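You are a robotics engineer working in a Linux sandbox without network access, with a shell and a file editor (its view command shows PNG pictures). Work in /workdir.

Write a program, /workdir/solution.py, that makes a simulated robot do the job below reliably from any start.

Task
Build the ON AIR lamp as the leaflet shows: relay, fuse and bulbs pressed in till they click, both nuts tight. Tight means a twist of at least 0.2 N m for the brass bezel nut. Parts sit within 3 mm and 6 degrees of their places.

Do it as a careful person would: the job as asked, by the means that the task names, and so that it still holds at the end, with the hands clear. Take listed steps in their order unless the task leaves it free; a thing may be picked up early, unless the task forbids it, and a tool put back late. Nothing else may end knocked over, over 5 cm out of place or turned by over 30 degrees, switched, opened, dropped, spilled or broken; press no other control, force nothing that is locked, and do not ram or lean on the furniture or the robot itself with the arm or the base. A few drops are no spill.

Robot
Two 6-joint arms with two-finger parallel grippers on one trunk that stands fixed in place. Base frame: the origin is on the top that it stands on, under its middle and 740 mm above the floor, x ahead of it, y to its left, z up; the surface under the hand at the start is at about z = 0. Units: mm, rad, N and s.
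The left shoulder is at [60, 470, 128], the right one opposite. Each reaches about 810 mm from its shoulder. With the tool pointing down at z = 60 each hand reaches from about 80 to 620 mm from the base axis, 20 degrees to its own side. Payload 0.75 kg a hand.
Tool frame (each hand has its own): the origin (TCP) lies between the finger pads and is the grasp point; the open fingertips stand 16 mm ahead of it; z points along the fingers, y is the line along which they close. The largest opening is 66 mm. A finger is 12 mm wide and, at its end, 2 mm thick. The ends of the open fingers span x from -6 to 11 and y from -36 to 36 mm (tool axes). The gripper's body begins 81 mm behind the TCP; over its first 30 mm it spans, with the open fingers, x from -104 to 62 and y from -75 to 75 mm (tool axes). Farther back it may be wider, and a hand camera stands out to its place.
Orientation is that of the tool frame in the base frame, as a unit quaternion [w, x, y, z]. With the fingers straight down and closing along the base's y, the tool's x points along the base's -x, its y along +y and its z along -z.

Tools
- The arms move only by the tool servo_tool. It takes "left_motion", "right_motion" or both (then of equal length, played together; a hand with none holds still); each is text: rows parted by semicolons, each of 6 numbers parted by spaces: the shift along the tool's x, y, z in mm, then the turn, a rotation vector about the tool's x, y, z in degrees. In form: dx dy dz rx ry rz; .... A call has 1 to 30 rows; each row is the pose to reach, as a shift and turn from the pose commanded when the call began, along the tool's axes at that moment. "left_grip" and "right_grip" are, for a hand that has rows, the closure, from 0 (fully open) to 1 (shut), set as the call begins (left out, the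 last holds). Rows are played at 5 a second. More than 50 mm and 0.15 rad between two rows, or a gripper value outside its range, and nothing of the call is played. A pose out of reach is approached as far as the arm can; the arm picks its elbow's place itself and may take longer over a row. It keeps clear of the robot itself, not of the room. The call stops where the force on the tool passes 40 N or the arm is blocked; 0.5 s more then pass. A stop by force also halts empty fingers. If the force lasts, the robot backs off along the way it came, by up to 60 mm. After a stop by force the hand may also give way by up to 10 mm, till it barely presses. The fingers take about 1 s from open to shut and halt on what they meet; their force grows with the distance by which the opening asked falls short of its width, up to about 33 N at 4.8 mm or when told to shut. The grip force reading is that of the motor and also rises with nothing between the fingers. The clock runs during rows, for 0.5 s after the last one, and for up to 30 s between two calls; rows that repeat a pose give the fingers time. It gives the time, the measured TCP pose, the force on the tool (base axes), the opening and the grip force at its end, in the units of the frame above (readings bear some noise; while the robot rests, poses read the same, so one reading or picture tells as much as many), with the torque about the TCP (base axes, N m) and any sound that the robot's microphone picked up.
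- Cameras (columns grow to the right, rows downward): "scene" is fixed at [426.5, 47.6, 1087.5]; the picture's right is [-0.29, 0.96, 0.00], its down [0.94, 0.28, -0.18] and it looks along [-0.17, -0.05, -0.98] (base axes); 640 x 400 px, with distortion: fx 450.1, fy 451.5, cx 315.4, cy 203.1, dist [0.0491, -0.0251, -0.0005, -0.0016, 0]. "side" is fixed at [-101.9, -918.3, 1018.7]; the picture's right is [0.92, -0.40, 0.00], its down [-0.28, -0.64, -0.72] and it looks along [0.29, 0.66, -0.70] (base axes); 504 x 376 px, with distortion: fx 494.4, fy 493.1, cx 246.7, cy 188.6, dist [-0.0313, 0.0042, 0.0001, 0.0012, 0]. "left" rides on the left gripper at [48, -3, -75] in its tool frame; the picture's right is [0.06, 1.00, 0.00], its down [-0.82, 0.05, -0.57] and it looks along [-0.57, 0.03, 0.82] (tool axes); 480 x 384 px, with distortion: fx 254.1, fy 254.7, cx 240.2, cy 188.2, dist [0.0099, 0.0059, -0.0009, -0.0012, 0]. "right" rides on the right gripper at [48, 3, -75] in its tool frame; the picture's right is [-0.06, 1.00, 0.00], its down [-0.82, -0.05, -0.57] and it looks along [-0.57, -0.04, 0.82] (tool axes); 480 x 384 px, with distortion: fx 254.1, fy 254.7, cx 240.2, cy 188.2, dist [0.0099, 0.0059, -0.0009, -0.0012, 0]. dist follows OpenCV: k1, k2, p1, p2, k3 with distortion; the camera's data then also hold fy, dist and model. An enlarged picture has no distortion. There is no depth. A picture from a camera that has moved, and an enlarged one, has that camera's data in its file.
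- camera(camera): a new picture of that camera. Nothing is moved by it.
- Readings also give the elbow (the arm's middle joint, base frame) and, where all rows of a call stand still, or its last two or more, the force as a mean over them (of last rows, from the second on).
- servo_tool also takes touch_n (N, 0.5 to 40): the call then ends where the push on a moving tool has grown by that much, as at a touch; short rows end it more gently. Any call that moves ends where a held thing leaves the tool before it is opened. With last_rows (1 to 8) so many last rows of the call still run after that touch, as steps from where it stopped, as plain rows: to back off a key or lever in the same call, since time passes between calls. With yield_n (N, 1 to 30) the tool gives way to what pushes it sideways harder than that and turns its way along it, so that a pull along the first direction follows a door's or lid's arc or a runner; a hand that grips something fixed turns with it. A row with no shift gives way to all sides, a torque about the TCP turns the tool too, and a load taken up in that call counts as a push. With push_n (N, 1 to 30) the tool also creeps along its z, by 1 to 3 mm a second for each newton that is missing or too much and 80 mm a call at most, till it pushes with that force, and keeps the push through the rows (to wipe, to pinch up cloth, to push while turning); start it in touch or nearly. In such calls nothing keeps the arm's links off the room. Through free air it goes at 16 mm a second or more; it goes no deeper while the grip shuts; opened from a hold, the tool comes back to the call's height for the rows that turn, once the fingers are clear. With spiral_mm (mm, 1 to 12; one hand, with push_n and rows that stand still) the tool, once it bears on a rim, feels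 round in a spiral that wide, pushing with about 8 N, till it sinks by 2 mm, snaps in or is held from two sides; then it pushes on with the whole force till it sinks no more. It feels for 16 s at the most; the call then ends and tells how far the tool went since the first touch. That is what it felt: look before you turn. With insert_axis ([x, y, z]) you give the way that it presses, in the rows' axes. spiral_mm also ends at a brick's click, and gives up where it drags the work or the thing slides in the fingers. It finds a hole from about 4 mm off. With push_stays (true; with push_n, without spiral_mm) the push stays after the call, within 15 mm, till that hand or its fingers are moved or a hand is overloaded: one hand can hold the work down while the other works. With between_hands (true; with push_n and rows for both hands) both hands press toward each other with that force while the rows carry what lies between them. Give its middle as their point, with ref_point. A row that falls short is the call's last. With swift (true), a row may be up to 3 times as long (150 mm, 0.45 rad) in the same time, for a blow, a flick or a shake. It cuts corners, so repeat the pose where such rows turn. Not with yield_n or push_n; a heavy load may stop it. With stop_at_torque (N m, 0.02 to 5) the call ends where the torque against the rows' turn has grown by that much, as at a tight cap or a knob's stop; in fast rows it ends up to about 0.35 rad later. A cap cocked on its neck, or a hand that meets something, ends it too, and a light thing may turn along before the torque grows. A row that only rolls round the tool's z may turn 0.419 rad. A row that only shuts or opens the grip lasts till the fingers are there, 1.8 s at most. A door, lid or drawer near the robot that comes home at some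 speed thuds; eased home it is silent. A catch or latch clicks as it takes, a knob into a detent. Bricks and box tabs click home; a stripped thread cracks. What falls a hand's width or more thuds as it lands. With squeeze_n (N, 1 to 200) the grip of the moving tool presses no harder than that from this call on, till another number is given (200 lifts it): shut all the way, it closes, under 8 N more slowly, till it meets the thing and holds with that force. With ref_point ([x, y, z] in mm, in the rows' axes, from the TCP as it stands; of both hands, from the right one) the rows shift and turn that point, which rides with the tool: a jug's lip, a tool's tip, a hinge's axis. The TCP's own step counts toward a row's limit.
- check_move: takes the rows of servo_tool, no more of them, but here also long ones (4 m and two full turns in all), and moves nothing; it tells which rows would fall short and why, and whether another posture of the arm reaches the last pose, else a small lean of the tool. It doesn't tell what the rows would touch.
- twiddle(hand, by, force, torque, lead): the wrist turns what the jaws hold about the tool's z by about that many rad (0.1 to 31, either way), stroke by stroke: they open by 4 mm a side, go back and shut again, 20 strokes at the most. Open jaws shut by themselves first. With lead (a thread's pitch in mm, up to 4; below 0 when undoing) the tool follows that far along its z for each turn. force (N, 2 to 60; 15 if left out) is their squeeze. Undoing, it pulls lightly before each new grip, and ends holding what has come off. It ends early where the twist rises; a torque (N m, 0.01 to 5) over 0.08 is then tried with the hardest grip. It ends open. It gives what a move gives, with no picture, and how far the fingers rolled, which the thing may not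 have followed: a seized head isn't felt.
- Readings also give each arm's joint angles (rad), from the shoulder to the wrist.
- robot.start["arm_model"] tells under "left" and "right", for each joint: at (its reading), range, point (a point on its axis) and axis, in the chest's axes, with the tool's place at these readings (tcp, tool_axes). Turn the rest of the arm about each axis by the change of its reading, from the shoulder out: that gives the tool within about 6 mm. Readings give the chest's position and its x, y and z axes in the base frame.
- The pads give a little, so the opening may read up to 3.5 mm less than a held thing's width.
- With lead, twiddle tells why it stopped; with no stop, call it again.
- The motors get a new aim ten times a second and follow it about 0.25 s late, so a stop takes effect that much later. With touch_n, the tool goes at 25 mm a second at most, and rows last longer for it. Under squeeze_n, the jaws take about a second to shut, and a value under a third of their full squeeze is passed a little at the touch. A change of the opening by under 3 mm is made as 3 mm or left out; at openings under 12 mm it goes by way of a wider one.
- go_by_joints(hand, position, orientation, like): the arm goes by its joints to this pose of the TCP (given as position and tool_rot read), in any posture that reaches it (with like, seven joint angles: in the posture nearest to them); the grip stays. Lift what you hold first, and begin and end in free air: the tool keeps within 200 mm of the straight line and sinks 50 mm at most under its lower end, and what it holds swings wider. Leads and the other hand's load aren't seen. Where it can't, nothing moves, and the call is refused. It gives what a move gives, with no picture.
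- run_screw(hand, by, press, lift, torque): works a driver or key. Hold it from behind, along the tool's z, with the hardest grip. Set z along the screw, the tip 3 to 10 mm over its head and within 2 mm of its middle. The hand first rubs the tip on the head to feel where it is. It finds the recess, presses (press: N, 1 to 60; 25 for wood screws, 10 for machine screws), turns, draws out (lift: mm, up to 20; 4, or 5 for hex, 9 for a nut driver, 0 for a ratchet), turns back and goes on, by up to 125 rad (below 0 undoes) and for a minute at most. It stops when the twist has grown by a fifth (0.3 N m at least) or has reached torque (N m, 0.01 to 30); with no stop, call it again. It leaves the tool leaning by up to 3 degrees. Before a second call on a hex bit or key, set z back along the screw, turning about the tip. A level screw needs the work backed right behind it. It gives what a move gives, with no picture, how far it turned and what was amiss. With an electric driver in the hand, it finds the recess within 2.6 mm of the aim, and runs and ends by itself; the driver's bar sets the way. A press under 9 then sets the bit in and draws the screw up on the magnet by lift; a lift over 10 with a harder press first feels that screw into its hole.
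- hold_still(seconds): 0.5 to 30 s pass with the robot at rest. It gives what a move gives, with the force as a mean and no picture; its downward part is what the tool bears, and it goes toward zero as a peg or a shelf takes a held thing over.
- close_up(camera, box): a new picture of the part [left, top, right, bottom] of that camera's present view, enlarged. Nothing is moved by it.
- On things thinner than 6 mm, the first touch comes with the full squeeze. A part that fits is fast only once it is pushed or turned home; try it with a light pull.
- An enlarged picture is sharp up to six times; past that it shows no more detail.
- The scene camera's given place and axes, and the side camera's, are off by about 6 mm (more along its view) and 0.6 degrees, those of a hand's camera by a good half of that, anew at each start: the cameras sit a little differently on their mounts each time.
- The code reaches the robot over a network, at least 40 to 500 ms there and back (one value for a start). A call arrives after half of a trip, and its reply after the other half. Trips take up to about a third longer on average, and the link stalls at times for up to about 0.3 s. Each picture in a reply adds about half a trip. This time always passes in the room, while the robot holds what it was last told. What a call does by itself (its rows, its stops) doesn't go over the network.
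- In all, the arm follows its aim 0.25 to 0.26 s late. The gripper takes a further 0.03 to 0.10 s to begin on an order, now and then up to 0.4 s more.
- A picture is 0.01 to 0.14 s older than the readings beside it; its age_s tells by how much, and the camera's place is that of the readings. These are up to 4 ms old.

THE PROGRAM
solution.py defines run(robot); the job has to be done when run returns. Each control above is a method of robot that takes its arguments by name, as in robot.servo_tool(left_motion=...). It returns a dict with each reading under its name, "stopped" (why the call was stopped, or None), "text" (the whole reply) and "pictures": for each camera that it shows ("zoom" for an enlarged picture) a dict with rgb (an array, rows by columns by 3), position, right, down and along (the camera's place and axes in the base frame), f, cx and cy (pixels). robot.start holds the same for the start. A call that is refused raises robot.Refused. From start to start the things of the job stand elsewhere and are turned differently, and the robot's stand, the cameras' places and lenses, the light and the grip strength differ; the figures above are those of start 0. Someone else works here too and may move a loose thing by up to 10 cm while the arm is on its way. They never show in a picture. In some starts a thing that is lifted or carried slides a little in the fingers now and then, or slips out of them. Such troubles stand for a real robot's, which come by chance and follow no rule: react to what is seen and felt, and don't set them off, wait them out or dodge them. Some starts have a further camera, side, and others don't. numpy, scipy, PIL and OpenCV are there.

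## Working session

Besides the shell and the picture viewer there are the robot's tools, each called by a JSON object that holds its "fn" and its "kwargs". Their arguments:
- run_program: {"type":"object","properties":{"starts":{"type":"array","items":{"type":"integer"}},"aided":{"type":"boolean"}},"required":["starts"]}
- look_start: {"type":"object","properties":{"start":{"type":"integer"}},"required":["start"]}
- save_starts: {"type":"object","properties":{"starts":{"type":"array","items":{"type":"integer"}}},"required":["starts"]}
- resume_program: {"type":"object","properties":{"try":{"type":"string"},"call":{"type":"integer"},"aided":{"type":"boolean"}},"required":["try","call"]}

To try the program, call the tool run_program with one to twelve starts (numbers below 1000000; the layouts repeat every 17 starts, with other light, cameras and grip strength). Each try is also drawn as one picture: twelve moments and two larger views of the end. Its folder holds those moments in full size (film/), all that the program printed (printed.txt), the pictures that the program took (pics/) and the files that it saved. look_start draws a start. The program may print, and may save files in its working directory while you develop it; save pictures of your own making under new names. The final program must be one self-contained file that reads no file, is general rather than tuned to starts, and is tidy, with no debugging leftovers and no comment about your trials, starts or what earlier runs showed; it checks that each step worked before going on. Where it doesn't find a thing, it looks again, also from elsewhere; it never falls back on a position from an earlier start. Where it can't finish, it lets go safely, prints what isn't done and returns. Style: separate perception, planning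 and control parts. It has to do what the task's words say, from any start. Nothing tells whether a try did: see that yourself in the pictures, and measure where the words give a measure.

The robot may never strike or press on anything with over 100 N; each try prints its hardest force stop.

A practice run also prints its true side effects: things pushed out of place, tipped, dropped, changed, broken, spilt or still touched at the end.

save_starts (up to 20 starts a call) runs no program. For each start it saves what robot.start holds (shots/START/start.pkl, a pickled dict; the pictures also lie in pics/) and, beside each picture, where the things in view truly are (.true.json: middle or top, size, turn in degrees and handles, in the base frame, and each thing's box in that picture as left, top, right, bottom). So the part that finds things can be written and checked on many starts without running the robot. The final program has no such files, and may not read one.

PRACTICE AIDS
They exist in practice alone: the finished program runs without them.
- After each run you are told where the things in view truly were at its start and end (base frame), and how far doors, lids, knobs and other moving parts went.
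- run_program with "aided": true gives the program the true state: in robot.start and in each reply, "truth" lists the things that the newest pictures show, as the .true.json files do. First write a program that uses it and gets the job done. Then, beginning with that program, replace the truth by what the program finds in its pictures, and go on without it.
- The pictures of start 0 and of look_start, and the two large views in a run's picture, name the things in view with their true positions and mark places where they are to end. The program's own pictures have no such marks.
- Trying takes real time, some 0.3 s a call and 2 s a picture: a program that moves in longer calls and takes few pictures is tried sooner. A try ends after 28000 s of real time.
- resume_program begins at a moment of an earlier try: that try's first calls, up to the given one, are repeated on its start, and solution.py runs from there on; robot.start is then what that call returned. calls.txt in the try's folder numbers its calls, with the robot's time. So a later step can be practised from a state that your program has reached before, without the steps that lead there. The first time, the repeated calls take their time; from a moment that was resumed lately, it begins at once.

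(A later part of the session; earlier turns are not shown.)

{"fn": "run_program", "kwargs": {"starts": [1,2,4,6,7,9], "aided": true}}

```text
start 1: the program ran to its end; ended at 625 s after 259 calls; force stops 0; side effects: none; picture: runs/029_start1/film.png
truly, at the start (base frame, mm): white reflector grid middle [370.0, 35.0, 32.0], turned -90.0 degrees; red letter lens middle [170.0, -60.0, 17.0], turned -38.0 degrees; red letter lens middle [230.0, -377.0, 17.0], turned 88.0 degrees; red letter lens middle [147.0, 274.0, 11.0], turned 120.0 degrees; red letter lens middle [453.0, 473.0, 11.0], turned -68.0 degrees; red letter lens middle [282.0, 366.0, 21.0], turned -115.0 degrees; black lamp bezel middle [463.0, 35.0, 22.0], turned -90.0 degrees; blue tally relay middle [323.0, 259.0, 19.0], turned -18.0 degrees; orange fuse carrier middle [296.0, -186.0, 17.0], turned 136.0 degrees; push-in bulb middle [477.0, 261.0, 19.0], turned -60.0 degrees; push-in bulb middle [381.0, 459.0, 9.0], turned 60.0 degrees; push-in bulb middle [318.0, 460.0, 9.0], turned -122.0 degrees; push-in bulb middle [307.0, -274.0, 19.0], turned -61.0 degrees; push-in bulb middle [339.0, -359.0, 19.0], turned -146.0 degrees; brass bezel nut middle [504.0, -340.0, 17.0], turned 21.0 degrees; brass bezel nut middle [379.0, -269.0, 17.0], turned 25.0 degrees
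truly, at the end (base frame, mm): white reflector grid middle [370.0, 35.0, 32.0], turned -90.0 degrees; red letter lens middle [169.0, -60.0, 17.0], turned -37.0 degrees; red letter lens middle [230.0, -378.0, 17.0], turned 90.0 degrees; red letter lens middle [147.0, 274.0, 11.0], turned 120.0 degrees; red letter lens middle [453.0, 473.0, 11.0], turned -68.0 degrees; red letter lens middle [282.0, 366.0, 21.0], turned -115.0 degrees; black lamp bezel middle [463.0, 35.0, 22.0], turned -90.0 degrees; blue tally relay middle [272.0, 59.0, 35.0], turned 90.0 degrees; orange fuse carrier middle [246.0, 59.0, 32.0], turned -123.0 degrees; push-in bulb middle [473.0, 260.0, 19.0], turned -150.0 degrees; push-in bulb middle [381.0, 459.0, 9.0], turned 60.0 degrees; push-in bulb middle [318.0, 460.0, 9.0], turned -122.0 degrees; push-in bulb middle [260.0, 107.0, 37.0], turned -132.0 degrees; push-in bulb middle [260.0, 11.0, 37.0], turned -134.0 degrees; brass bezel nut middle [504.0, -340.0, 17.0], turned 21.0 degrees; brass bezel nut middle [379.0, -269.0, 17.0], turned 25.0 degrees
-0.04] 0.97 411
   #14 inspect fuse score 0.60 moved [ 0.1 -0.1 0.5] [ 0.2 -0.  0. ] cal 0.4/0.22(0.91,396)
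      seat [ 0.09 -0.04] 0.99 427
   #15 inspect fuse score 0.73 moved [ 0.2 -0.  0.5] [0.1 0.5 0. ] cal 0.8/0.22(0.98,354)
      height 0.51 
ck 179 SEAT bulb [  0. -24.] t=439
   plan bulb: right lean 55B w18.1 gap 7 G[23.7  0.  25.7] cost 0.3+1.0+0.9 
   #16 examine bulb score 0.90 moved [ 2.2 -2.4 0.8] [ 0.7 -1.1 0.6] cal 0.2/0.10(0.97,69)
   plan bulb: right lean 55B w18.1 gap 7 G[23.7  0.  24.2] cost 0.3+1.0+1.0 
   #17 hover bulb score 0.80 moved [-0.2 -0.1 0.2] [-0.1 0.1 -0. ] cal 0.4/0.09(0.91,148)
      grasp off [ 0.13 -0.38  0.26] closed 16.1 18.1
   #18 in hand bulb score 0.83 moved [ 0.1 -0.  0.1] [ 0.  0.2 -0. ] cal 0.3/0.04(0.98,53)
   #19 in hand bulb score 0.73 moved [-0. -0.1 -0. ] [ 0.  0.4 -0. ] cal 0.8/0.13(0.94,323)
      seat [ 0.9  -0.05] 0.93 453
      lined up 0.42 5 sunk -0.38 [-0.61  0.34] [-4.2 -7.7  7.7]
      push 7 [-1.03 -0.28  4.93] [1.  2.7 4.3]
      push 12 [-0.91 -0.56  1.32] [-0.3 -0.8 10.8]
   [506 servo_tool] heard: snap 
      push 18 [-0.95 -0.12  0.39] [-0.4 -3.3 20.3]
      inserted [-0.95 -0.12  0.39] 0.46 [-0.4 -3.3 20.3]
      seat [-0.2  -0.15] 0.98 344
   #20 inspect bulb score 0.81 moved [0. 0. 0.7] [ 0.5 -0.2 0. ] cal 0.4/0.22(0.98,218)
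      height 0.76 
ck 215 SEAT bulb [ 0. 72.] t=516
   plan bulb: right lean 45A w18.1 gap 7 G[-15.   0.  29.] cost 0.4+1.1+0.3 
   #21 examine bulb score 0.88 moved [2.3 2.3 0.6] [1.8 0.9 1.5] cal 0.5/0.20(0.84,173)
   plan bulb: right lean 45A w18.1 gap 7 G[-15.    0.   27.5] cost 0.4+1.0+0.3 
   #22 hover bulb score 0.86 moved [-0. -0.1 0.1] [-0.5 -0.3 0.2] cal 0.1/0.10(0.95,133)
      grasp off [-0.2  -0.16 -0.18] closed 16.1 18.1
   #23 in hand bulb score 0.78 moved [ 0.1 -0.  0.1] [-0.  0.3 -0. ] cal 0.2/0.08(0.98,151)
   #24 in hand bulb score 0.79 moved [ 0.1 0.1 -0. ] [-0. -0.9 -0. ] cal 0.8/0.23(0.99,168)
      seat [ 0.38 -0.05] 0.98 309
      lined up 0.41 7 sunk -0.09 [0.19 0.17] [-0.4  0.   4.8]
      push 7 [-0.41 -0.52  6.1 ] [0.4 1.8 3.7]
      push 12 [-0.4  -0.72  1.41] [2.6 8.1 8.4]
      push 12 [-0.27 -0.45  1.19] [ 0.5  0.8 13.1]
   [598 servo_tool] heard: snap 
      push 18 [-0.35 -0.36  0.03] [ 0.2  7.5 18.8]
      inserted [-0.35 -0.36  0.03] 0.18 [ 0.2  7.5 18.8]
      seat [0.17 0.01] 0.99 317
   #25 inspect bulb score 0.77 moved [ 0.1 -0.1 0.9] [-0.4 -0.4 0. ] cal 0.7/0.22(0.94,397)
      height 0.98 
The lamp is built.
real 640 cpu 46

start 2: the program ran to its end; ended at 510 s after 270 calls; force stops 0; side effects: none; picture: runs/029_start2/film.png
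truly, at the start (base frame, mm): white reflector grid middle [370.0, -65.0, 32.0], turned -90.0 degrees; red letter lens middle [269.0, -392.0, 21.0], turned -108.0 degrees; red letter lens middle [153.0, -226.0, 11.0], turned 171.0 degrees; red letter lens middle [172.0, 202.0, 17.0], turned -177.0 degrees; red letter lens middle [425.0, 352.0, 17.0], turned 65.0 degrees; red letter lens middle [288.0, 238.0, 21.0], turned 121.0 degrees; black lamp bezel middle [463.0, -65.0, 22.0], turned -90.0 degrees; blue tally relay middle [474.0, 215.0, 19.0], turned 177.0 degrees; orange fuse carrier middle [384.0, -290.0, 17.0], turned -148.0 degrees; push-in bulb middle [359.0, 241.0, 19.0], turned -92.0 degrees; push-in bulb middle [301.0, 161.0, 19.0], turned 17.0 degrees; push-in bulb middle [306.0, 364.0, 9.0], turned 145.0 degrees; push-in bulb middle [459.0, -291.0, 19.0], turned -57.0 degrees; push-in bulb middle [488.0, -463.0, 19.0], turned -148.0 degrees; brass bezel nut middle [404.0, -374.0, 17.0], turned -95.0 degrees; brass bezel nut middle [317.0, -297.0, 17.0], turned 134.0 degrees
truly, at the end (base frame, mm): white reflector grid middle [370.0, -65.0, 32.0], turned -90.0 degrees; red letter lens middle [269.0, -392.0, 21.0], turned -108.0 degrees; red letter lens middle [153.0, -226.0, 11.0], turned 171.0 degrees; red letter lens middle [171.0, 202.0, 17.0], turned -178.0 degrees; red letter lens middle [425.0, 352.0, 17.0], turned 66.0 degrees; red letter lens middle [288.0, 238.0, 21.0], turned 121.0 degrees; black lamp bezel middle [463.0, -65.0, 22.0], turned -90.0 degrees; blue tally relay middle [272.0, -41.0, 35.0], turned 90.0 degrees; orange fuse carrier middle [246.0, -41.0, 32.0], turned -176.0 degrees; push-in bulb middle [356.0, 241.0,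 19.0], turned -172.0 degrees; push-in bulb middle [300.0, 164.0, 19.0], turned 105.0 degrees; push-in bulb middle [306.0, 364.0, 9.0], turned 145.0 degrees; push-in bulb middle [260.0, 7.0, 37.0], turned 135.0 degrees; push-in bulb middle [260.0, -89.0, 37.0], turned 178.0 degrees; brass bezel nut middle [404.0, -374.0, 17.0], turned -95.0 degrees; brass bezel nut middle [317.0, -297.0, 17.0], turned 134.0 degrees
 snap 
      push 24 [-0.2   0.06 -0.4 ] [-0.2 -5.8 28.6]
      inserted [-0.2   0.06 -0.4 ] 1.17 [-0.2 -5.8 28.6]
      seat [0.17 0.1 ] 1.0 279
   #15 inspect fuse score 0.73 moved [0. 0. 0.3] [0.1 0. 0. ] cal 0.3/0.15(0.99,230)
      height 0.29 
ck 186 SEAT bulb [  0. -24.] t=364
   plan bulb: right lean 55B w18.1 gap 7 G[21.7  0.  24.3] cost 0.2+1.0+0.6 
   #16 examine bulb score 0.88 moved [-0.1 0.4 0.1] [-0.  0.1 -0.4] cal 0.3/0.08(0.98,121)
   plan bulb: right lean 55B w18.1 gap 7 G[21.7  0.  24.3] cost 0.2+1.0+0.6 
   #17 hover bulb score 0.80 moved [-0.1 -0.1 0.1] [-0.1 0.2 -0.1] cal 1.3/0.15(0.99,85)
      grasp off [ 0.27 -0.01 -0.28] closed 16.4 18.1
   #18 in hand bulb score 0.86 moved [-0.  0.2 0.1] [-0.1 0.3 0.1] cal 0.8/0.12(0.95,63)
   #19 in hand bulb score 0.82 moved [ 0. -0.1 -0. ] [-0.  0.3 0. ] cal 0.3/0.10(0.93,226)
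      seat [0.17 0.05] 0.99 305
      lined up 0.35 5 sunk 3.48 [-0.64 -0.4 ] [-0.3 -1.9  2.2]
      push 12 [-0.7  -0.18  1.37] [ 0.   1.1 12.4]
      push 18 [-0.52  0.22  1.1 ] [ 0.  -3.8 23.6]
   [421 servo_tool] heard: snap 
      push 24 [-0.78 -0.05  0.25] [ 0.3 -3.3 27.3]
      inserted [-0.78 -0.05  0.25] 0.71 [ 0.3 -3.3 27.3]
      seat [-0.13  0.  ] 1.0 341
   #20 inspect bulb score 0.88 moved [-0.1 0.1 0.9] [ 0.4 -0.  0. ] cal 0.4/0.11(1.00,255)
      height 0.91 
ck 227 SEAT bulb [ 0. 72.] t=429
   plan bulb: right lean 65B w18.1 gap 7 G[28.3  0.  22.8] cost 0.2+1.2+1.4 
   #21 examine bulb score 0.85 moved [-0.3 0.3 0.5] [-0.3 -0.3 -0.4] cal 0.4/0.11(0.98,225)
   plan bulb: right lean 65B w18.1 gap 7 G[28.3  0.  21.3] cost 0.3+1.1+1.4 
   #22 hover bulb score 0.84 moved [ 0. 0. -0.] [-0.2 -0.2 0.2] cal 0.1/0.06(0.94,139)
      grasp off [ 0.6  -0.3  -0.26] closed 16.4 18.1
   #23 in hand bulb score 0.84 moved [-0.3 0.  0.1] [ 0.  0. -0.1] cal 0.3/0.08(0.99,111)
   #24 in hand bulb score 0.76 moved [ 0. -0.2 0.1] [ 0.1 0.1 -0.2] cal 0.4/0.12(0.97,160)
      seat [-0.04  0.1 ] 0.98 251
      lined up 0.27 6 sunk 0.03 [-0.06  0.34] [-1.5 -7.5  3.3]
      push 7 [-1.01  0.22  2.68] [-0.2 -1.6  3.4]
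      push 12 [-0.62  0.4   1.21] [-0.4 -2.8 12.8]
      push 18 [-0.47  0.58  0.97] [-1.8  3.7 21.2]
   [491 servo_tool] heard: snap 
      push 24 [-0.69  0.2  -0.16] [-2.6 -6.4 26.8]
      inserted [-0.69  0.2  -0.16] 0.34 [-2.6 -6.4 26.8]
      seat [0.09 0.19] 0.98 246
   #25 inspect bulb score 0.86 moved [ 0. -0.  0.5] [ 0.1 -0.3 0. ] cal 0.3/0.14(0.99,160)
      height 0.55 
The lamp is built.
real 512 cpu 51

start 4: the program ran to its end; ended at 748 s after 403 calls; force stops 0; side effects: none; picture: runs/029_start4/film.png
truly, at the start (base frame, mm): white reflector grid middle [370.0, 35.0, 32.0], turned -90.0 degrees; red letter lens middle [170.0, -351.0, 17.0], turned 115.0 degrees; red letter lens middle [285.0, -207.0, 21.0], turned -153.0 degrees; red letter lens middle [265.0, 297.0, 21.0], turned 158.0 degrees; red letter lens middle [330.0, 477.0, 11.0], turned 65.0 degrees; red letter lens middle [165.0, 224.0, 16.0], turned 170.0 degrees; black lamp bezel middle [463.0, 35.0, 22.0], turned -90.0 degrees; blue tally relay middle [424.0, 263.0, 19.0], turned -129.0 degrees; orange fuse carrier middle [428.0, -194.0, 17.0], turned 167.0 degrees; push-in bulb middle [363.0, 370.0, 19.0], turned 19.0 degrees; push-in bulb middle [502.0, 443.0, 14.0], turned 77.0 degrees; push-in bulb middle [402.0, 314.0, 19.0], turned -63.0 degrees; push-in bulb middle [495.0, -249.0, 19.0], turned -169.0 degrees; push-in bulb middle [416.0, -300.0, 19.0], turned -120.0 degrees; brass bezel nut middle [382.0, -341.0, 17.0], turned -72.0 degrees; brass bezel nut middle [493.0, -297.0, 17.0], turned -37.0 degrees
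truly, at the end (base frame, mm): white reflector grid middle [370.0, 35.0, 32.0], turned -90.0 degrees; red letter lens middle [170.0, -351.0, 17.0], turned 115.0 degrees; red letter lens middle [285.0, -207.0, 21.0], turned -153.0 degrees; red letter lens middle [265.0, 297.0, 21.0], turned 158.0 degrees; red letter lens middle [330.0, 477.0, 11.0], turned 65.0 degrees; red letter lens middle [164.0, 224.0, 16.0], turned 171.0 degrees; black lamp bezel middle [463.0, 35.0, 22.0], turned -90.0 degrees; blue tally relay middle [272.0, 59.0, 35.0], turned 90.0 degrees; orange fuse carrier middle [246.0, 59.0, 32.0], turned -147.0 degrees; push-in bulb middle [361.0, 373.0, 19.0], turned 106.0 degrees; push-in bulb middle [500.0, 444.0, 13.0], turned 112.0 degrees; push-in bulb middle [344.0, 322.0, 19.0], turned 126.0 degrees; push-in bulb middle [260.0, 107.0, 37.0], turned -152.0 degrees; push-in bulb middle [260.0, 11.0, 37.0], turned -143.0 degrees; brass bezel nut middle [382.0, -341.0, 17.0], turned -72.0 degrees; brass bezel nut middle [493.0, -297.0, 17.0], turned -37.0 degrees
: right lean 180B w38.7 gap 4 G[  2.  -19.4   9. ] cost 0.3+2.5+0.0 stopover [  84. -300.   19.]
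   #25 hover bulb score 0.84 moved [-0.  0.1 -0.2] [-0.2 0.  0.2] cal 0.2/0.15(0.99,250)
      grasp off [ 0.34 -0.29  0.33] closed 38.0 38.7
   #26 in hand bulb score 0.94 moved [ 0.2 0.9 -0. ] [-0.  0.  0.2] cal 0.1/0.05(0.99,169)
   #27 in hand bulb score 0.97 moved [ 0.1 0. -0. ] [0. 0. 0.] cal 0.2/0.08(0.99,93)
   plan bulb: right lean 55B w18.1 gap 7 G[23.7  0.  25.7] cost 0.1+1.0+0.6 
   #28 examine bulb score 0.84 moved [0.1 0.7 0.4] [ 0. -0.6 0.5] cal 0.2/0.01(0.99,137)
   plan bulb: right lean 55B w18.1 gap 7 G[23.7  0.  25.7] cost 0.1+1.0+0.6 
   #29 hover bulb score 0.79 moved [-0.  0.1 -0. ] [-0.  0.1 0.2] cal 0.3/0.08(0.96,226)
      grasp off [ 0.66 -0.34  0.06] closed 16.5 18.1
   #30 in hand bulb score 0.75 moved [ 0.  0.1 -0. ] [ 0.  0.5 -0.1] cal 0.2/0.09(0.98,63)
   #31 in hand bulb score 0.84 moved [ 0.  0.1 -0. ] [-0.  0.4 0. ] cal 0.3/0.07(0.98,204)
      seat [-0.23 -0.03] 0.95 327
      lined up 0.38 6 sunk 3.5 [-0.32 -0.62] [-0.2 -2.2  1.7]
      push 12 [-0.24 -0.04  0.93] [ 0.   5.2 12.2]
   [658 servo_tool] heard: snap 
      push 18 [ 0.12 -0.04  0.18] [ 0.8  1.4 20.1]
      inserted [ 0.12 -0.04  0.18] 0.4 [ 0.8  1.4 20.1]
      seat [ 0.1  -0.22] 0.99 299
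   #32 inspect bulb score 0.85 moved [-0.  0.1 0.5] [ 0.5 -0.  0. ] cal 0.3/0.15(0.99,222)
      height 0.56 
ck 361 SEAT bulb [ 0. 72.] t=668
   plan bulb: right lean 90A w18.1 gap 7 G[28.5  0.   9. ] cost 0.1+1.0+0.0 stopover [  84. -270.   19.]
   #33 examine bulb score 0.84 moved [-1.7 1.4 1.1] [ 1.6 -8.5 1.9] cal 0.2/0.07(0.99,191)
   plan bulb: right lean 55B w18.1 gap 7 G[23.7  0.  27.2] cost 2.0+1.1+0.8 
   #34 hover bulb score 0.79 moved [0.1 0. 0. ] [-0.  0.1 0.1] cal 0.2/0.07(0.98,248)
      grasp off [ 0.08 -0.47  0.46] closed 16.2 18.1
   #35 in hand bulb score 0.93 moved [ 0.3 0.2 -0.1] [-0.  0.6 0.1] cal 0.2/0.10(0.98,223)
   #36 in hand bulb score 0.91 moved [ 0. -0. -0.1] [0. 0.2 0. ] cal 0.2/0.08(0.99,200)
      seat [-0.06  0.03] 1.0 288
      lined up 0.45 9 sunk 3.92 [-0.02 -0.2 ] [-1.  -5.1  3. ]
      push 12 [ 0.33 -0.37  1.06] [2.7 7.3 9.2]
   [727 servo_tool] heard: snap 
      push 18 [-0.1  -0.24 -0.11] [ 4.7  7.3 14.6]
      inserted [-0.1  -0.24 -0.11] 0.22 [ 4.7  7.3 14.6]
      seat [-0.14 -0.02] 0.9 425
   #37 inspect bulb score 0.73 moved [ 0.1 -0.1 0.3] [-0.3 0.1 0. ] cal 0.6/0.08(0.90,463)
      height 0.32 
The lamp is built.
real 714 cpu 64

start 6: the program ran to its end; ended at 612 s after 275 calls; force stops 0; side effects: none; picture: runs/029_start6/film.png
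truly, at the start (base frame, mm): white reflector grid middle [370.0, 35.0, 32.0], turned -90.0 degrees; red letter lens middle [269.0, -357.0, 21.0], turned -87.0 degrees; red letter lens middle [220.0, -221.0, 21.0], turned -76.0 degrees; red letter lens middle [153.0, 253.0, 11.0], turned 12.0 degrees; red letter lens middle [391.0, 405.0, 21.0], turned -120.0 degrees; red letter lens middle [200.0, 403.0, 21.0], turned 74.0 degrees; black lamp bezel middle [463.0, 35.0, 22.0], turned -90.0 degrees; blue tally relay middle [372.0, 304.0, 19.0], turned 83.0 degrees; orange fuse carrier middle [433.0, -172.0, 17.0], turned -117.0 degrees; push-in bulb middle [460.0, 467.0, 9.0], turned -73.0 degrees; push-in bulb middle [305.0, 276.0, 19.0], turned -142.0 degrees; push-in bulb middle [434.0, 266.0, 18.0], turned -146.0 degrees; push-in bulb middle [485.0, -167.0, 19.0], turned -110.0 degrees; push-in bulb middle [324.0, -298.0, 19.0], turned -101.0 degrees; brass bezel nut middle [514.0, -293.0, 9.0], turned 107.0 degrees; brass bezel nut middle [390.0, -354.0, 17.0], turned 159.0 degrees
truly, at the end (base frame, mm): white reflector grid middle [370.0, 35.0, 32.0], turned -90.0 degrees; red letter lens middle [269.0, -357.0, 21.0], turned -87.0 degrees; red letter lens middle [220.0, -221.0, 21.0], turned -76.0 degrees; red letter lens middle [153.0, 253.0, 11.0], turned 12.0 degrees; red letter lens middle [391.0, 405.0, 21.0], turned -120.0 degrees; red letter lens middle [200.0, 403.0, 21.0], turned 74.0 degrees; black lamp bezel middle [463.0, 35.0, 22.0], turned -90.0 degrees; blue tally relay middle [272.0, 59.0, 35.0], turned 90.0 degrees; orange fuse carrier middle [246.0, 59.0, 32.0], turned -124.0 degrees; push-in bulb middle [460.0, 467.0, 9.0], turned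 -73.0 degrees; push-in bulb middle [305.0, 276.0, 19.0], turned -142.0 degrees; push-in bulb middle [434.0, 266.0, 18.0], turned -146.0 degrees; push-in bulb middle [260.0, 107.0, 37.0], turned -136.0 degrees; push-in bulb middle [260.0, 11.0, 37.0], turned -164.0 degrees; brass bezel nut middle [514.0, -293.0, 9.0], turned 108.0 degrees; brass bezel nut middle [390.0, -354.0, 17.0], turned 159.0 degrees
ed 16.3 18.1
   #17 in hand bulb score 0.88 moved [-0.8 -0.2 -0.2] [ 0.  0.3 -0.1] cal 0.5/0.06(0.97,36)
   #18 in hand bulb score 0.72 moved [-0.1 -0.  0. ] [ 0.  0.4 -0. ] cal 0.6/0.27(0.94,310)
      seat [0.63 0.02] 0.92 444
      lined up 0.11 0 sunk -0.83 [-0.07  0.42] [-1.8 -8.1  8.3]
      push 7 [-1.28 -0.56  6.03] [0.3 3.4 3.5]
      push 12 [-1.49 -0.71  1.37] [ 0.8  2.8 10.9]
      push 12 [-1.13  0.33  1.51] [-1.1 -2.1 16.4]
   [461 servo_tool] heard: snap 
      push 18 [-1.05 -0.29  0.48] [-0.9 -4.2 20.2]
      inserted [-1.05 -0.29  0.48] 0.35 [-0.9 -4.2 20.2]
      seat [-0.2   0.07] 0.99 322
   #19 inspect bulb score 0.81 moved [-0.1 0.1 0.8] [0.3 0.1 0. ] cal 0.4/0.20(0.94,213)
      height 0.86 
ck 213 SEAT bulb [ 0. 72.] t=471
   plan bulb: right lean 115B w18.1 gap 7 G[26.   0.  -0.7] cost 0.2+1.0+0.1 stopover [  84. -240.   19.]
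   #20 examine bulb score 0.83 moved [ 0. -0.1 -0.1] [0.7 1.9 2.2] cal 0.5/0.16(0.99,155)
   plan bulb: right lean 115B w18.1 gap 7 G[26.   0.  -0.7] cost 0.1+1.0+0.1 stopover [  84. -240.   19.]
   #21 hover bulb score 0.80 moved [-0.1 -0.1 0.1] [0. 0.1 0.1] cal 0.5/0.15(1.00,128)
      grasp off [-0.15 -0.15 -0.43] closed 16.3 18.1
   #22 in hand bulb score 0.92 moved [-0.2 -0.1 -0.2] [0. 0.3 0. ] cal 0.6/0.16(0.94,141)
   #23 in hand bulb score 0.92 moved [ 0. -0. -0.1] [0. 0. 0.] cal 0.3/0.07(1.00,30)
   plan bulb: right lean 45A w18.1 gap 7 G[-18.5   0.   31. ] cost 0.7+1.1+0.3 
   #24 examine bulb score 0.88 moved [-0.1 0.6 -0.3] [-0. -0.5 0.1] cal 0.5/0.08(0.88,265)
   plan bulb: right lean 45A w18.1 gap 7 G[-15.   0.  29.] cost 0.7+1.1+0.4 
   #25 hover bulb score 0.86 moved [-0.1 0.2 0.2] [-0.  0.3 0.2] cal 0.6/0.15(0.90,69)
      grasp off [-0.2  -0.14  0.02] closed 16.3 18.1
   #26 in hand bulb score 0.88 moved [-0.5 0. -0.2] [-0.  0.5 -0. ] cal 0.6/0.12(0.86,81)
   #27 in hand bulb score 0.80 moved [-0.2 -0. -0.2] [-0. -0.8 -0. ] cal 0.6/0.34(0.96,162)
      seat [0.17 0.27] 1.0 304
      lined up 0.27 3 sunk 0.24 [0.21 0.54] [-3.1 -8.6  4.8]
      push 7 [-0.2  -0.42  5.46] [2.3 6.  5. ]
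      push 12 [-0.38 -0.41  0.87] [1.8 8.4 9.4]
      push 18 [-0.34 -0.47  0.69] [ 0.   3.2 20.1]
   [586 servo_tool] heard: snap 
      push 24 [-0.05 -0.2   0.11] [ 1.3  7.2 25.1]
      inserted [-0.05 -0.2   0.11] 0.16 [ 1.3  7.2 25.1]
      seat [0.2  0.13] 1.0 315
   #28 inspect bulb score 0.85 moved [-0. -0.1 0.9] [-0.1 -0.2 0. ] cal 0.7/0.26(0.95,381)
      height 0.91 
The lamp is built.
real 557 cpu 48

start 7: the program ran to its end; ended at 793 s after 445 calls; force stops 0; side effects: none; picture: runs/029_start7/film.png
truly, at the start (base frame, mm): white reflector grid middle [370.0, 35.0, 32.0], turned -90.0 degrees; red letter lens middle [152.0, -309.0, 11.0], turned 7.0 degrees; red letter lens middle [147.0, -78.0, 11.0], turned 53.0 degrees; red letter lens middle [286.0, 331.0, 21.0], turned 123.0 degrees; red letter lens middle [417.0, 492.0, 11.0], turned -71.0 degrees; red letter lens middle [147.0, 340.0, 11.0], turned 81.0 degrees; black lamp bezel middle [463.0, 35.0, 22.0], turned -90.0 degrees; blue tally relay middle [336.0, 262.0, 19.0], turned 123.0 degrees; orange fuse carrier middle [473.0, -158.0, 17.0], turned -18.0 degrees; push-in bulb middle [493.0, 279.0, 19.0], turned -81.0 degrees; push-in bulb middle [491.0, 323.0, 19.0], turned -96.0 degrees; push-in bulb middle [416.0, 253.0, 19.0], turned -137.0 degrees; push-in bulb middle [361.0, -220.0, 19.0], turned -90.0 degrees; push-in bulb middle [392.0, -291.0, 19.0], turned 163.0 degrees; brass bezel nut middle [489.0, -210.0, 17.0], turned 42.0 degrees; brass bezel nut middle [494.0, -328.0, 17.0], turned -156.0 degrees
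truly, at the end (base frame, mm): white reflector grid middle [370.0, 35.0, 32.0], turned -90.0 degrees; red letter lens middle [152.0, -309.0, 11.0], turned 7.0 degrees; red letter lens middle [147.0, -78.0, 11.0], turned 53.0 degrees; red letter lens middle [286.0, 331.0, 21.0], turned 123.0 degrees; red letter lens middle [417.0, 492.0, 11.0], turned -71.0 degrees; red letter lens middle [147.0, 340.0, 11.0], turned 81.0 degrees; black lamp bezel middle [463.0, 36.0, 22.0], turned -90.0 degrees; blue tally relay middle [363.0, 335.0, 19.0], turned 88.0 degrees; orange fuse carrier middle [246.0, 59.0, 32.0], turned -146.0 degrees; push-in bulb middle [490.0, 279.0, 19.0], turned -169.0 degrees; push-in bulb middle [488.0, 324.0, 19.0], turned 175.0 degrees; push-in bulb middle [414.0, 255.0, 19.0], turned 134.0 degrees; push-in bulb middle [358.0, -219.0, 19.0], turned -179.0 degrees; push-in bulb middle [392.0, -294.0, 19.0], turned -108.0 degrees; brass bezel nut middle [489.0, -210.0, 17.0], turned 42.0 degrees; brass bezel nut middle [494.0, -328.0, 17.0], turned -156.0 degrees
297] bu[159,226]
SEAT relay [12. 24.] t=635
   plan relay: left lean 45B w21.6 gap 7 G[17.6  0.  30.6] cost 0.6+0.8+0.7 
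   #29 examine relay score 0.93 moved [0.6 0.5 0.3] [-1.9 -0.3 -0.2] cal 0.2/0.06(0.97,196)
   plan relay: left lean 45B w21.6 gap 7 G[17.6  0.  30.6] cost 0.6+0.8+0.7 
   #30 hover relay score 0.92 moved [-0.1 -0.2 0.2] [0.6 0.3 0.3] cal 0.2/0.08(0.96,300)
      grasp off [-0.18 -0.1  -0.18] closed 20.9 21.6
   #31 in hand relay score 0.99 moved [ 0.2 0.1 -0.2] [-0. -0.2 0. ] cal 0.1/0.10(0.96,124)
Setback: there is no free way for the arm.
ck 371       frame base 0.98 [-0.71 -0.44 -1.06 -0.29  0.59  0.1 ]
      frame grid 0.99 [ 0.01  0.    0.   -0.   -0.01 -0.  ]
      frame bezel 1.0 [ 0.11  0.01  0.16  0.04 -0.65  0.01]
   survey: gr[110,,,0] be[202,,-1] A[,26,296] I[157,457] R[-113,,305] N[-112,-113] O[-108,-344] re[107,300] nu[,229,-245] nu[,234,-363] bu[,140,-329] bu[228,251] bu[,,98,-247] bu[229,297] bu[159,226]
SEAT relay [12. 24.] t=687
   plan relay: left lean 45A w21.6 gap 7 G[-16.4   0.   31.9] cost 0.6+0.8+0.7 
   #32 examine relay score 0.92 moved [ 0.6 -0.2 0.6] [179.9 -3.6 -1.6] cal 0.3/0.07(0.97,195)
   plan relay: left lean 45B w21.6 gap 7 G[17.6  0.  30.6] cost 0.6+0.8+0.7 
   #33 hover relay score 0.89 moved [-0.1 -0.1 -0. ] [0.9 0.3 0.1] cal 0.2/0.07(0.97,303)
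      grasp off [ 0.07 -0.06 -0.33] closed 20.9 21.6
   #34 in hand relay score 0.99 moved [ 0.1 0. -0. ] [ 0. -0.5 -0.1] cal 0.1/0.08(0.94,125)
Setback: there is no free way for the arm.
ck 409       frame base 0.98 [-0.64 -0.38 -0.86 -0.26  0.55  0.09]
      frame grid 1.0 [-0.01 -0.   -0.03 -0.01  0.    0.  ]
      frame bezel 1.0 [ 0.11  0.1   0.52  0.17 -0.52 -0.02]
   survey: gr[110,,,0] be[202,,,0] A[,26,296] I[157,457] R[-113,,305] N[-112,-113] O[-108,-344] re[108,300] nu[,229,-245] nu[,234,-363] bu[,140,-329] bu[228,251] bu[,,98,-247] bu[229,297] bu[159,226]
SEAT relay [12. 24.] t=741
   plan relay: left lean 45B w21.6 gap 7 G[20.4  0.  31.9] cost 0.6+0.8+0.6 
   #35 examine relay score 0.94 moved [0.2 0.1 0.2] [-1.4 -0.6 -0.2] cal 0.4/0.08(0.97,197)
   plan relay: left lean 45B w21.6 gap 7 G[20.4  0.  30.4] cost 0.6+0.7+0.6 
   #36 hover relay score 0.91 moved [-0. -0.1 -0.1] [0.8 0.4 0. ] cal 0.1/0.07(0.96,294)
      grasp off [ 0.23 -0.16  0.31] closed 20.9 21.6
   #37 in hand relay score 1.00 moved [ 0.3 0.1 -0. ] [-0.1 -0.  0.1] cal 0.0/0.04(0.97,120)
Setback: there is no free way for the arm.
ck 444 Not done: relay, bulb, bulb.
real 728 cpu 75

start 9: the program ran to its end; ended at 560 s after 282 calls; force stops 0; side effects: none; picture: runs/029_start9/film.png
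truly, at the start (base frame, mm): white reflector grid middle [370.0, 35.0, 32.0], turned -90.0 degrees; red letter lens middle [229.0, -375.0, 18.0], turned -167.0 degrees; red letter lens middle [165.0, -115.0, 16.0], turned -170.0 degrees; red letter lens middle [210.0, 270.0, 21.0], turned 23.0 degrees; red letter lens middle [448.0, 481.0, 11.0], turned -133.0 degrees; red letter lens middle [273.0, 364.0, 21.0], turned -69.0 degrees; black lamp bezel middle [463.0, 35.0, 22.0], turned -90.0 degrees; blue tally relay middle [367.0, 299.0, 19.0], turned -99.0 degrees; orange fuse carrier middle [406.0, -171.0, 17.0], turned -39.0 degrees; push-in bulb middle [388.0, 388.0, 19.0], turned -126.0 degrees; push-in bulb middle [492.0, 334.0, 19.0], turned 152.0 degrees; push-in bulb middle [374.0, 459.0, 9.0], turned -133.0 degrees; push-in bulb middle [337.0, -203.0, 19.0], turned 84.0 degrees; push-in bulb middle [329.0, -288.0, 19.0], turned -42.0 degrees; brass bezel nut middle [487.0, -190.0, 17.0], turned -131.0 degrees; brass bezel nut middle [402.0, -284.0, 17.0], turned 145.0 degrees
truly, at the end (base frame, mm): white reflector grid middle [370.0, 35.0, 32.0], turned -90.0 degrees; red letter lens middle [229.0, -375.0, 18.0], turned -168.0 degrees; red letter lens middle [165.0, -115.0, 16.0], turned -171.0 degrees; red letter lens middle [210.0, 270.0, 21.0], turned 23.0 degrees; red letter lens middle [448.0, 481.0, 11.0], turned -133.0 degrees; red letter lens middle [273.0, 364.0, 21.0], turned -69.0 degrees; black lamp bezel middle [463.0, 35.0, 22.0], turned -90.0 degrees; blue tally relay middle [272.0, 59.0, 35.0], turned -90.0 degrees; orange fuse carrier middle [246.0, 58.0, 32.0], turned -163.0 degrees; push-in bulb middle [386.0, 390.0, 19.0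], turned 146.0 degrees; push-in bulb middle [491.0, 331.0, 19.0], turned -121.0 degrees; push-in bulb middle [374.0, 459.0, 9.0], turned -133.0 degrees; push-in bulb middle [260.0, 107.0, 37.0], turned -124.0 degrees; push-in bulb middle [260.0, 11.0, 37.0], turned -165.0 degrees; brass bezel nut middle [487.0, -190.0, 17.0], turned -131.0 degrees; brass bezel nut middle [402.0, -284.0, 17.0], turned 145.0 degrees
 inserted [-0.82 -1.14  0.54] 0.93 [ 0.   0.8 11.1]
      seat [ 0.13 -0.07] 0.98 440
   #15 inspect fuse score 0.66 moved [ 0.1 -0.2 0.1] [0.2 0. 0. ] cal 0.3/0.22(0.95,401)
      height 0.14 
ck 196 SEAT bulb [  0. -24.] t=405
   plan bulb: right lean 55B w18.1 gap 7 G[23.7  0.  25.7] cost 0.1+1.0+0.6 
   #16 examine bulb score 0.83 moved [-0.2 -0.  0.5] [-0.3 -0.3 -2.4] cal 0.5/0.10(0.97,285)
   plan bulb: right lean 55B w18.1 gap 7 G[23.7  0.  24.2] cost 0.1+1.0+0.6 
   #17 hover bulb score 0.76 moved [-0.1 0. -0.1] [-0.1 -0.1 0.2] cal 0.4/0.04(0.90,137)
      grasp off [ 0.18  0.03 -0.12] closed 16.2 18.1
   #18 in hand bulb score 0.79 moved [-0.2 0.1 0.1] [ 0. -0.3 -0. ] cal 0.3/0.06(0.91,157)
   #19 in hand bulb score 0.78 moved [-0.1 0. -0. ] [ 0.  0.3 -0. ] cal 0.4/0.14(0.94,263)
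      seat [0.22 0.22] 0.94 408
      lined up 0.48 8 sunk -0.96 [0.02 0.38] [ -3.1 -10.    9.6]
      push 7 [-0.84 -0.49  5.6 ] [0.3 1.5 3.7]
      push 12 [-0.78 -0.73  1.71] [ 0.6 -1.  10.9]
      push 18 [-0.5  -0.01  1.42] [-0.1  0.1 19.7]
   [465 servo_tool] heard: snap 
      push 24 [-0.89 -0.67 -0.17] [-1.6 -5.7 25.5]
      inserted [-0.89 -0.67 -0.17] 0.46 [-1.6 -5.7 25.5]
      seat [-0.2  -0.08] 0.97 381
   #20 inspect bulb score 0.71 moved [-0. -0.  0.2] [-0.1 0.5 0. ] cal 0.4/0.20(0.94,310)
      height 0.28 
ck 238 SEAT bulb [ 0. 72.] t=474
   plan bulb: right lean 45A w18.1 gap 7 G[-16.7   0.   30.7] cost 0.5+1.1+0.5 
   #21 examine bulb score 0.82 moved [ 0. -0.2 0.5] [-2.2 0.2 -1.7] cal 0.4/0.05(0.98,227)
   plan bulb: right lean 45A w18.1 gap 7 G[-18.5   0.   31. ] cost 0.4+1.1+0.4 
   #22 hover bulb score 0.57 moved [-0.3 0.1 -0.1] [ 0.7 -0.1 -0.3] cal 0.6/0.05(0.90,159)
      grasp off [ 0.2  -0.52  0.35] closed 16.2 18.1
   #23 in hand bulb score 0.76 moved [0.2 0.2 0. ] [-0. -0.3 -0. ] cal 0.5/0.07(0.99,127)
   #24 in hand bulb score 0.74 moved [0.1 0. 0. ] [-0. -0.3 -0. ] cal 0.5/0.08(0.99,170)
      seat [ 0.02 -0.13] 1.0 285
      lined up 0.4 9 sunk -0.61 [ 0.7  -0.19] [-0.7 -2.1  3.8]
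      push 7 [-0.44 -1.67  6.04] [1.6 5.  4.7]
      push 12 [-0.89 -2.27  1.26] [0.2 0.8 9.9]
      push 12 [-0.94 -2.06  1.15] [-0.3 -0.6 13.6]
   [536 servo_tool] heard: snap 
      push 18 [-0.32 -1.14  0.44] [ 0.2  5.  18. ]
      inserted [-0.32 -1.14  0.44] 0.12 [ 0.2  5.  18. ]
      seat [-0.08  0.07] 0.99 315
   #25 inspect bulb score 0.77 moved [ 0.1 -0.1 0.9] [-0.3 -0.4 0. ] cal 0.6/0.10(0.95,373)
      height 0.97 
The lamp is built.
real 560 cpu 46
```

```bash
cd /workdir; ls; wc -l src/*.py; ls runs | tail -20
```

```text
dev
pics
runs
shots
solution.py
src
src_old
start0
view
   195 src/a_geom.py
   186 src/b_vision.py
   170 src/c_kit.py
   382 src/d_find.py
   141 src/e_arm.py
   247 src/f_motion.py
   350 src/g_plan.py
   251 src/h_bench.py
   331 src/i_skills.py
   102 src/j_job.py
    37 src/z_dev.py
  2392 total
016_start1
017_start1
018_start1
019_start1
020_start1
021_start1
022_start1
023_start1
024_start1
025_start1
026_start35
027_start1
027_start2
028_start1
029_start1
029_start2
029_start4
029_start6
029_start7
029_start9
```

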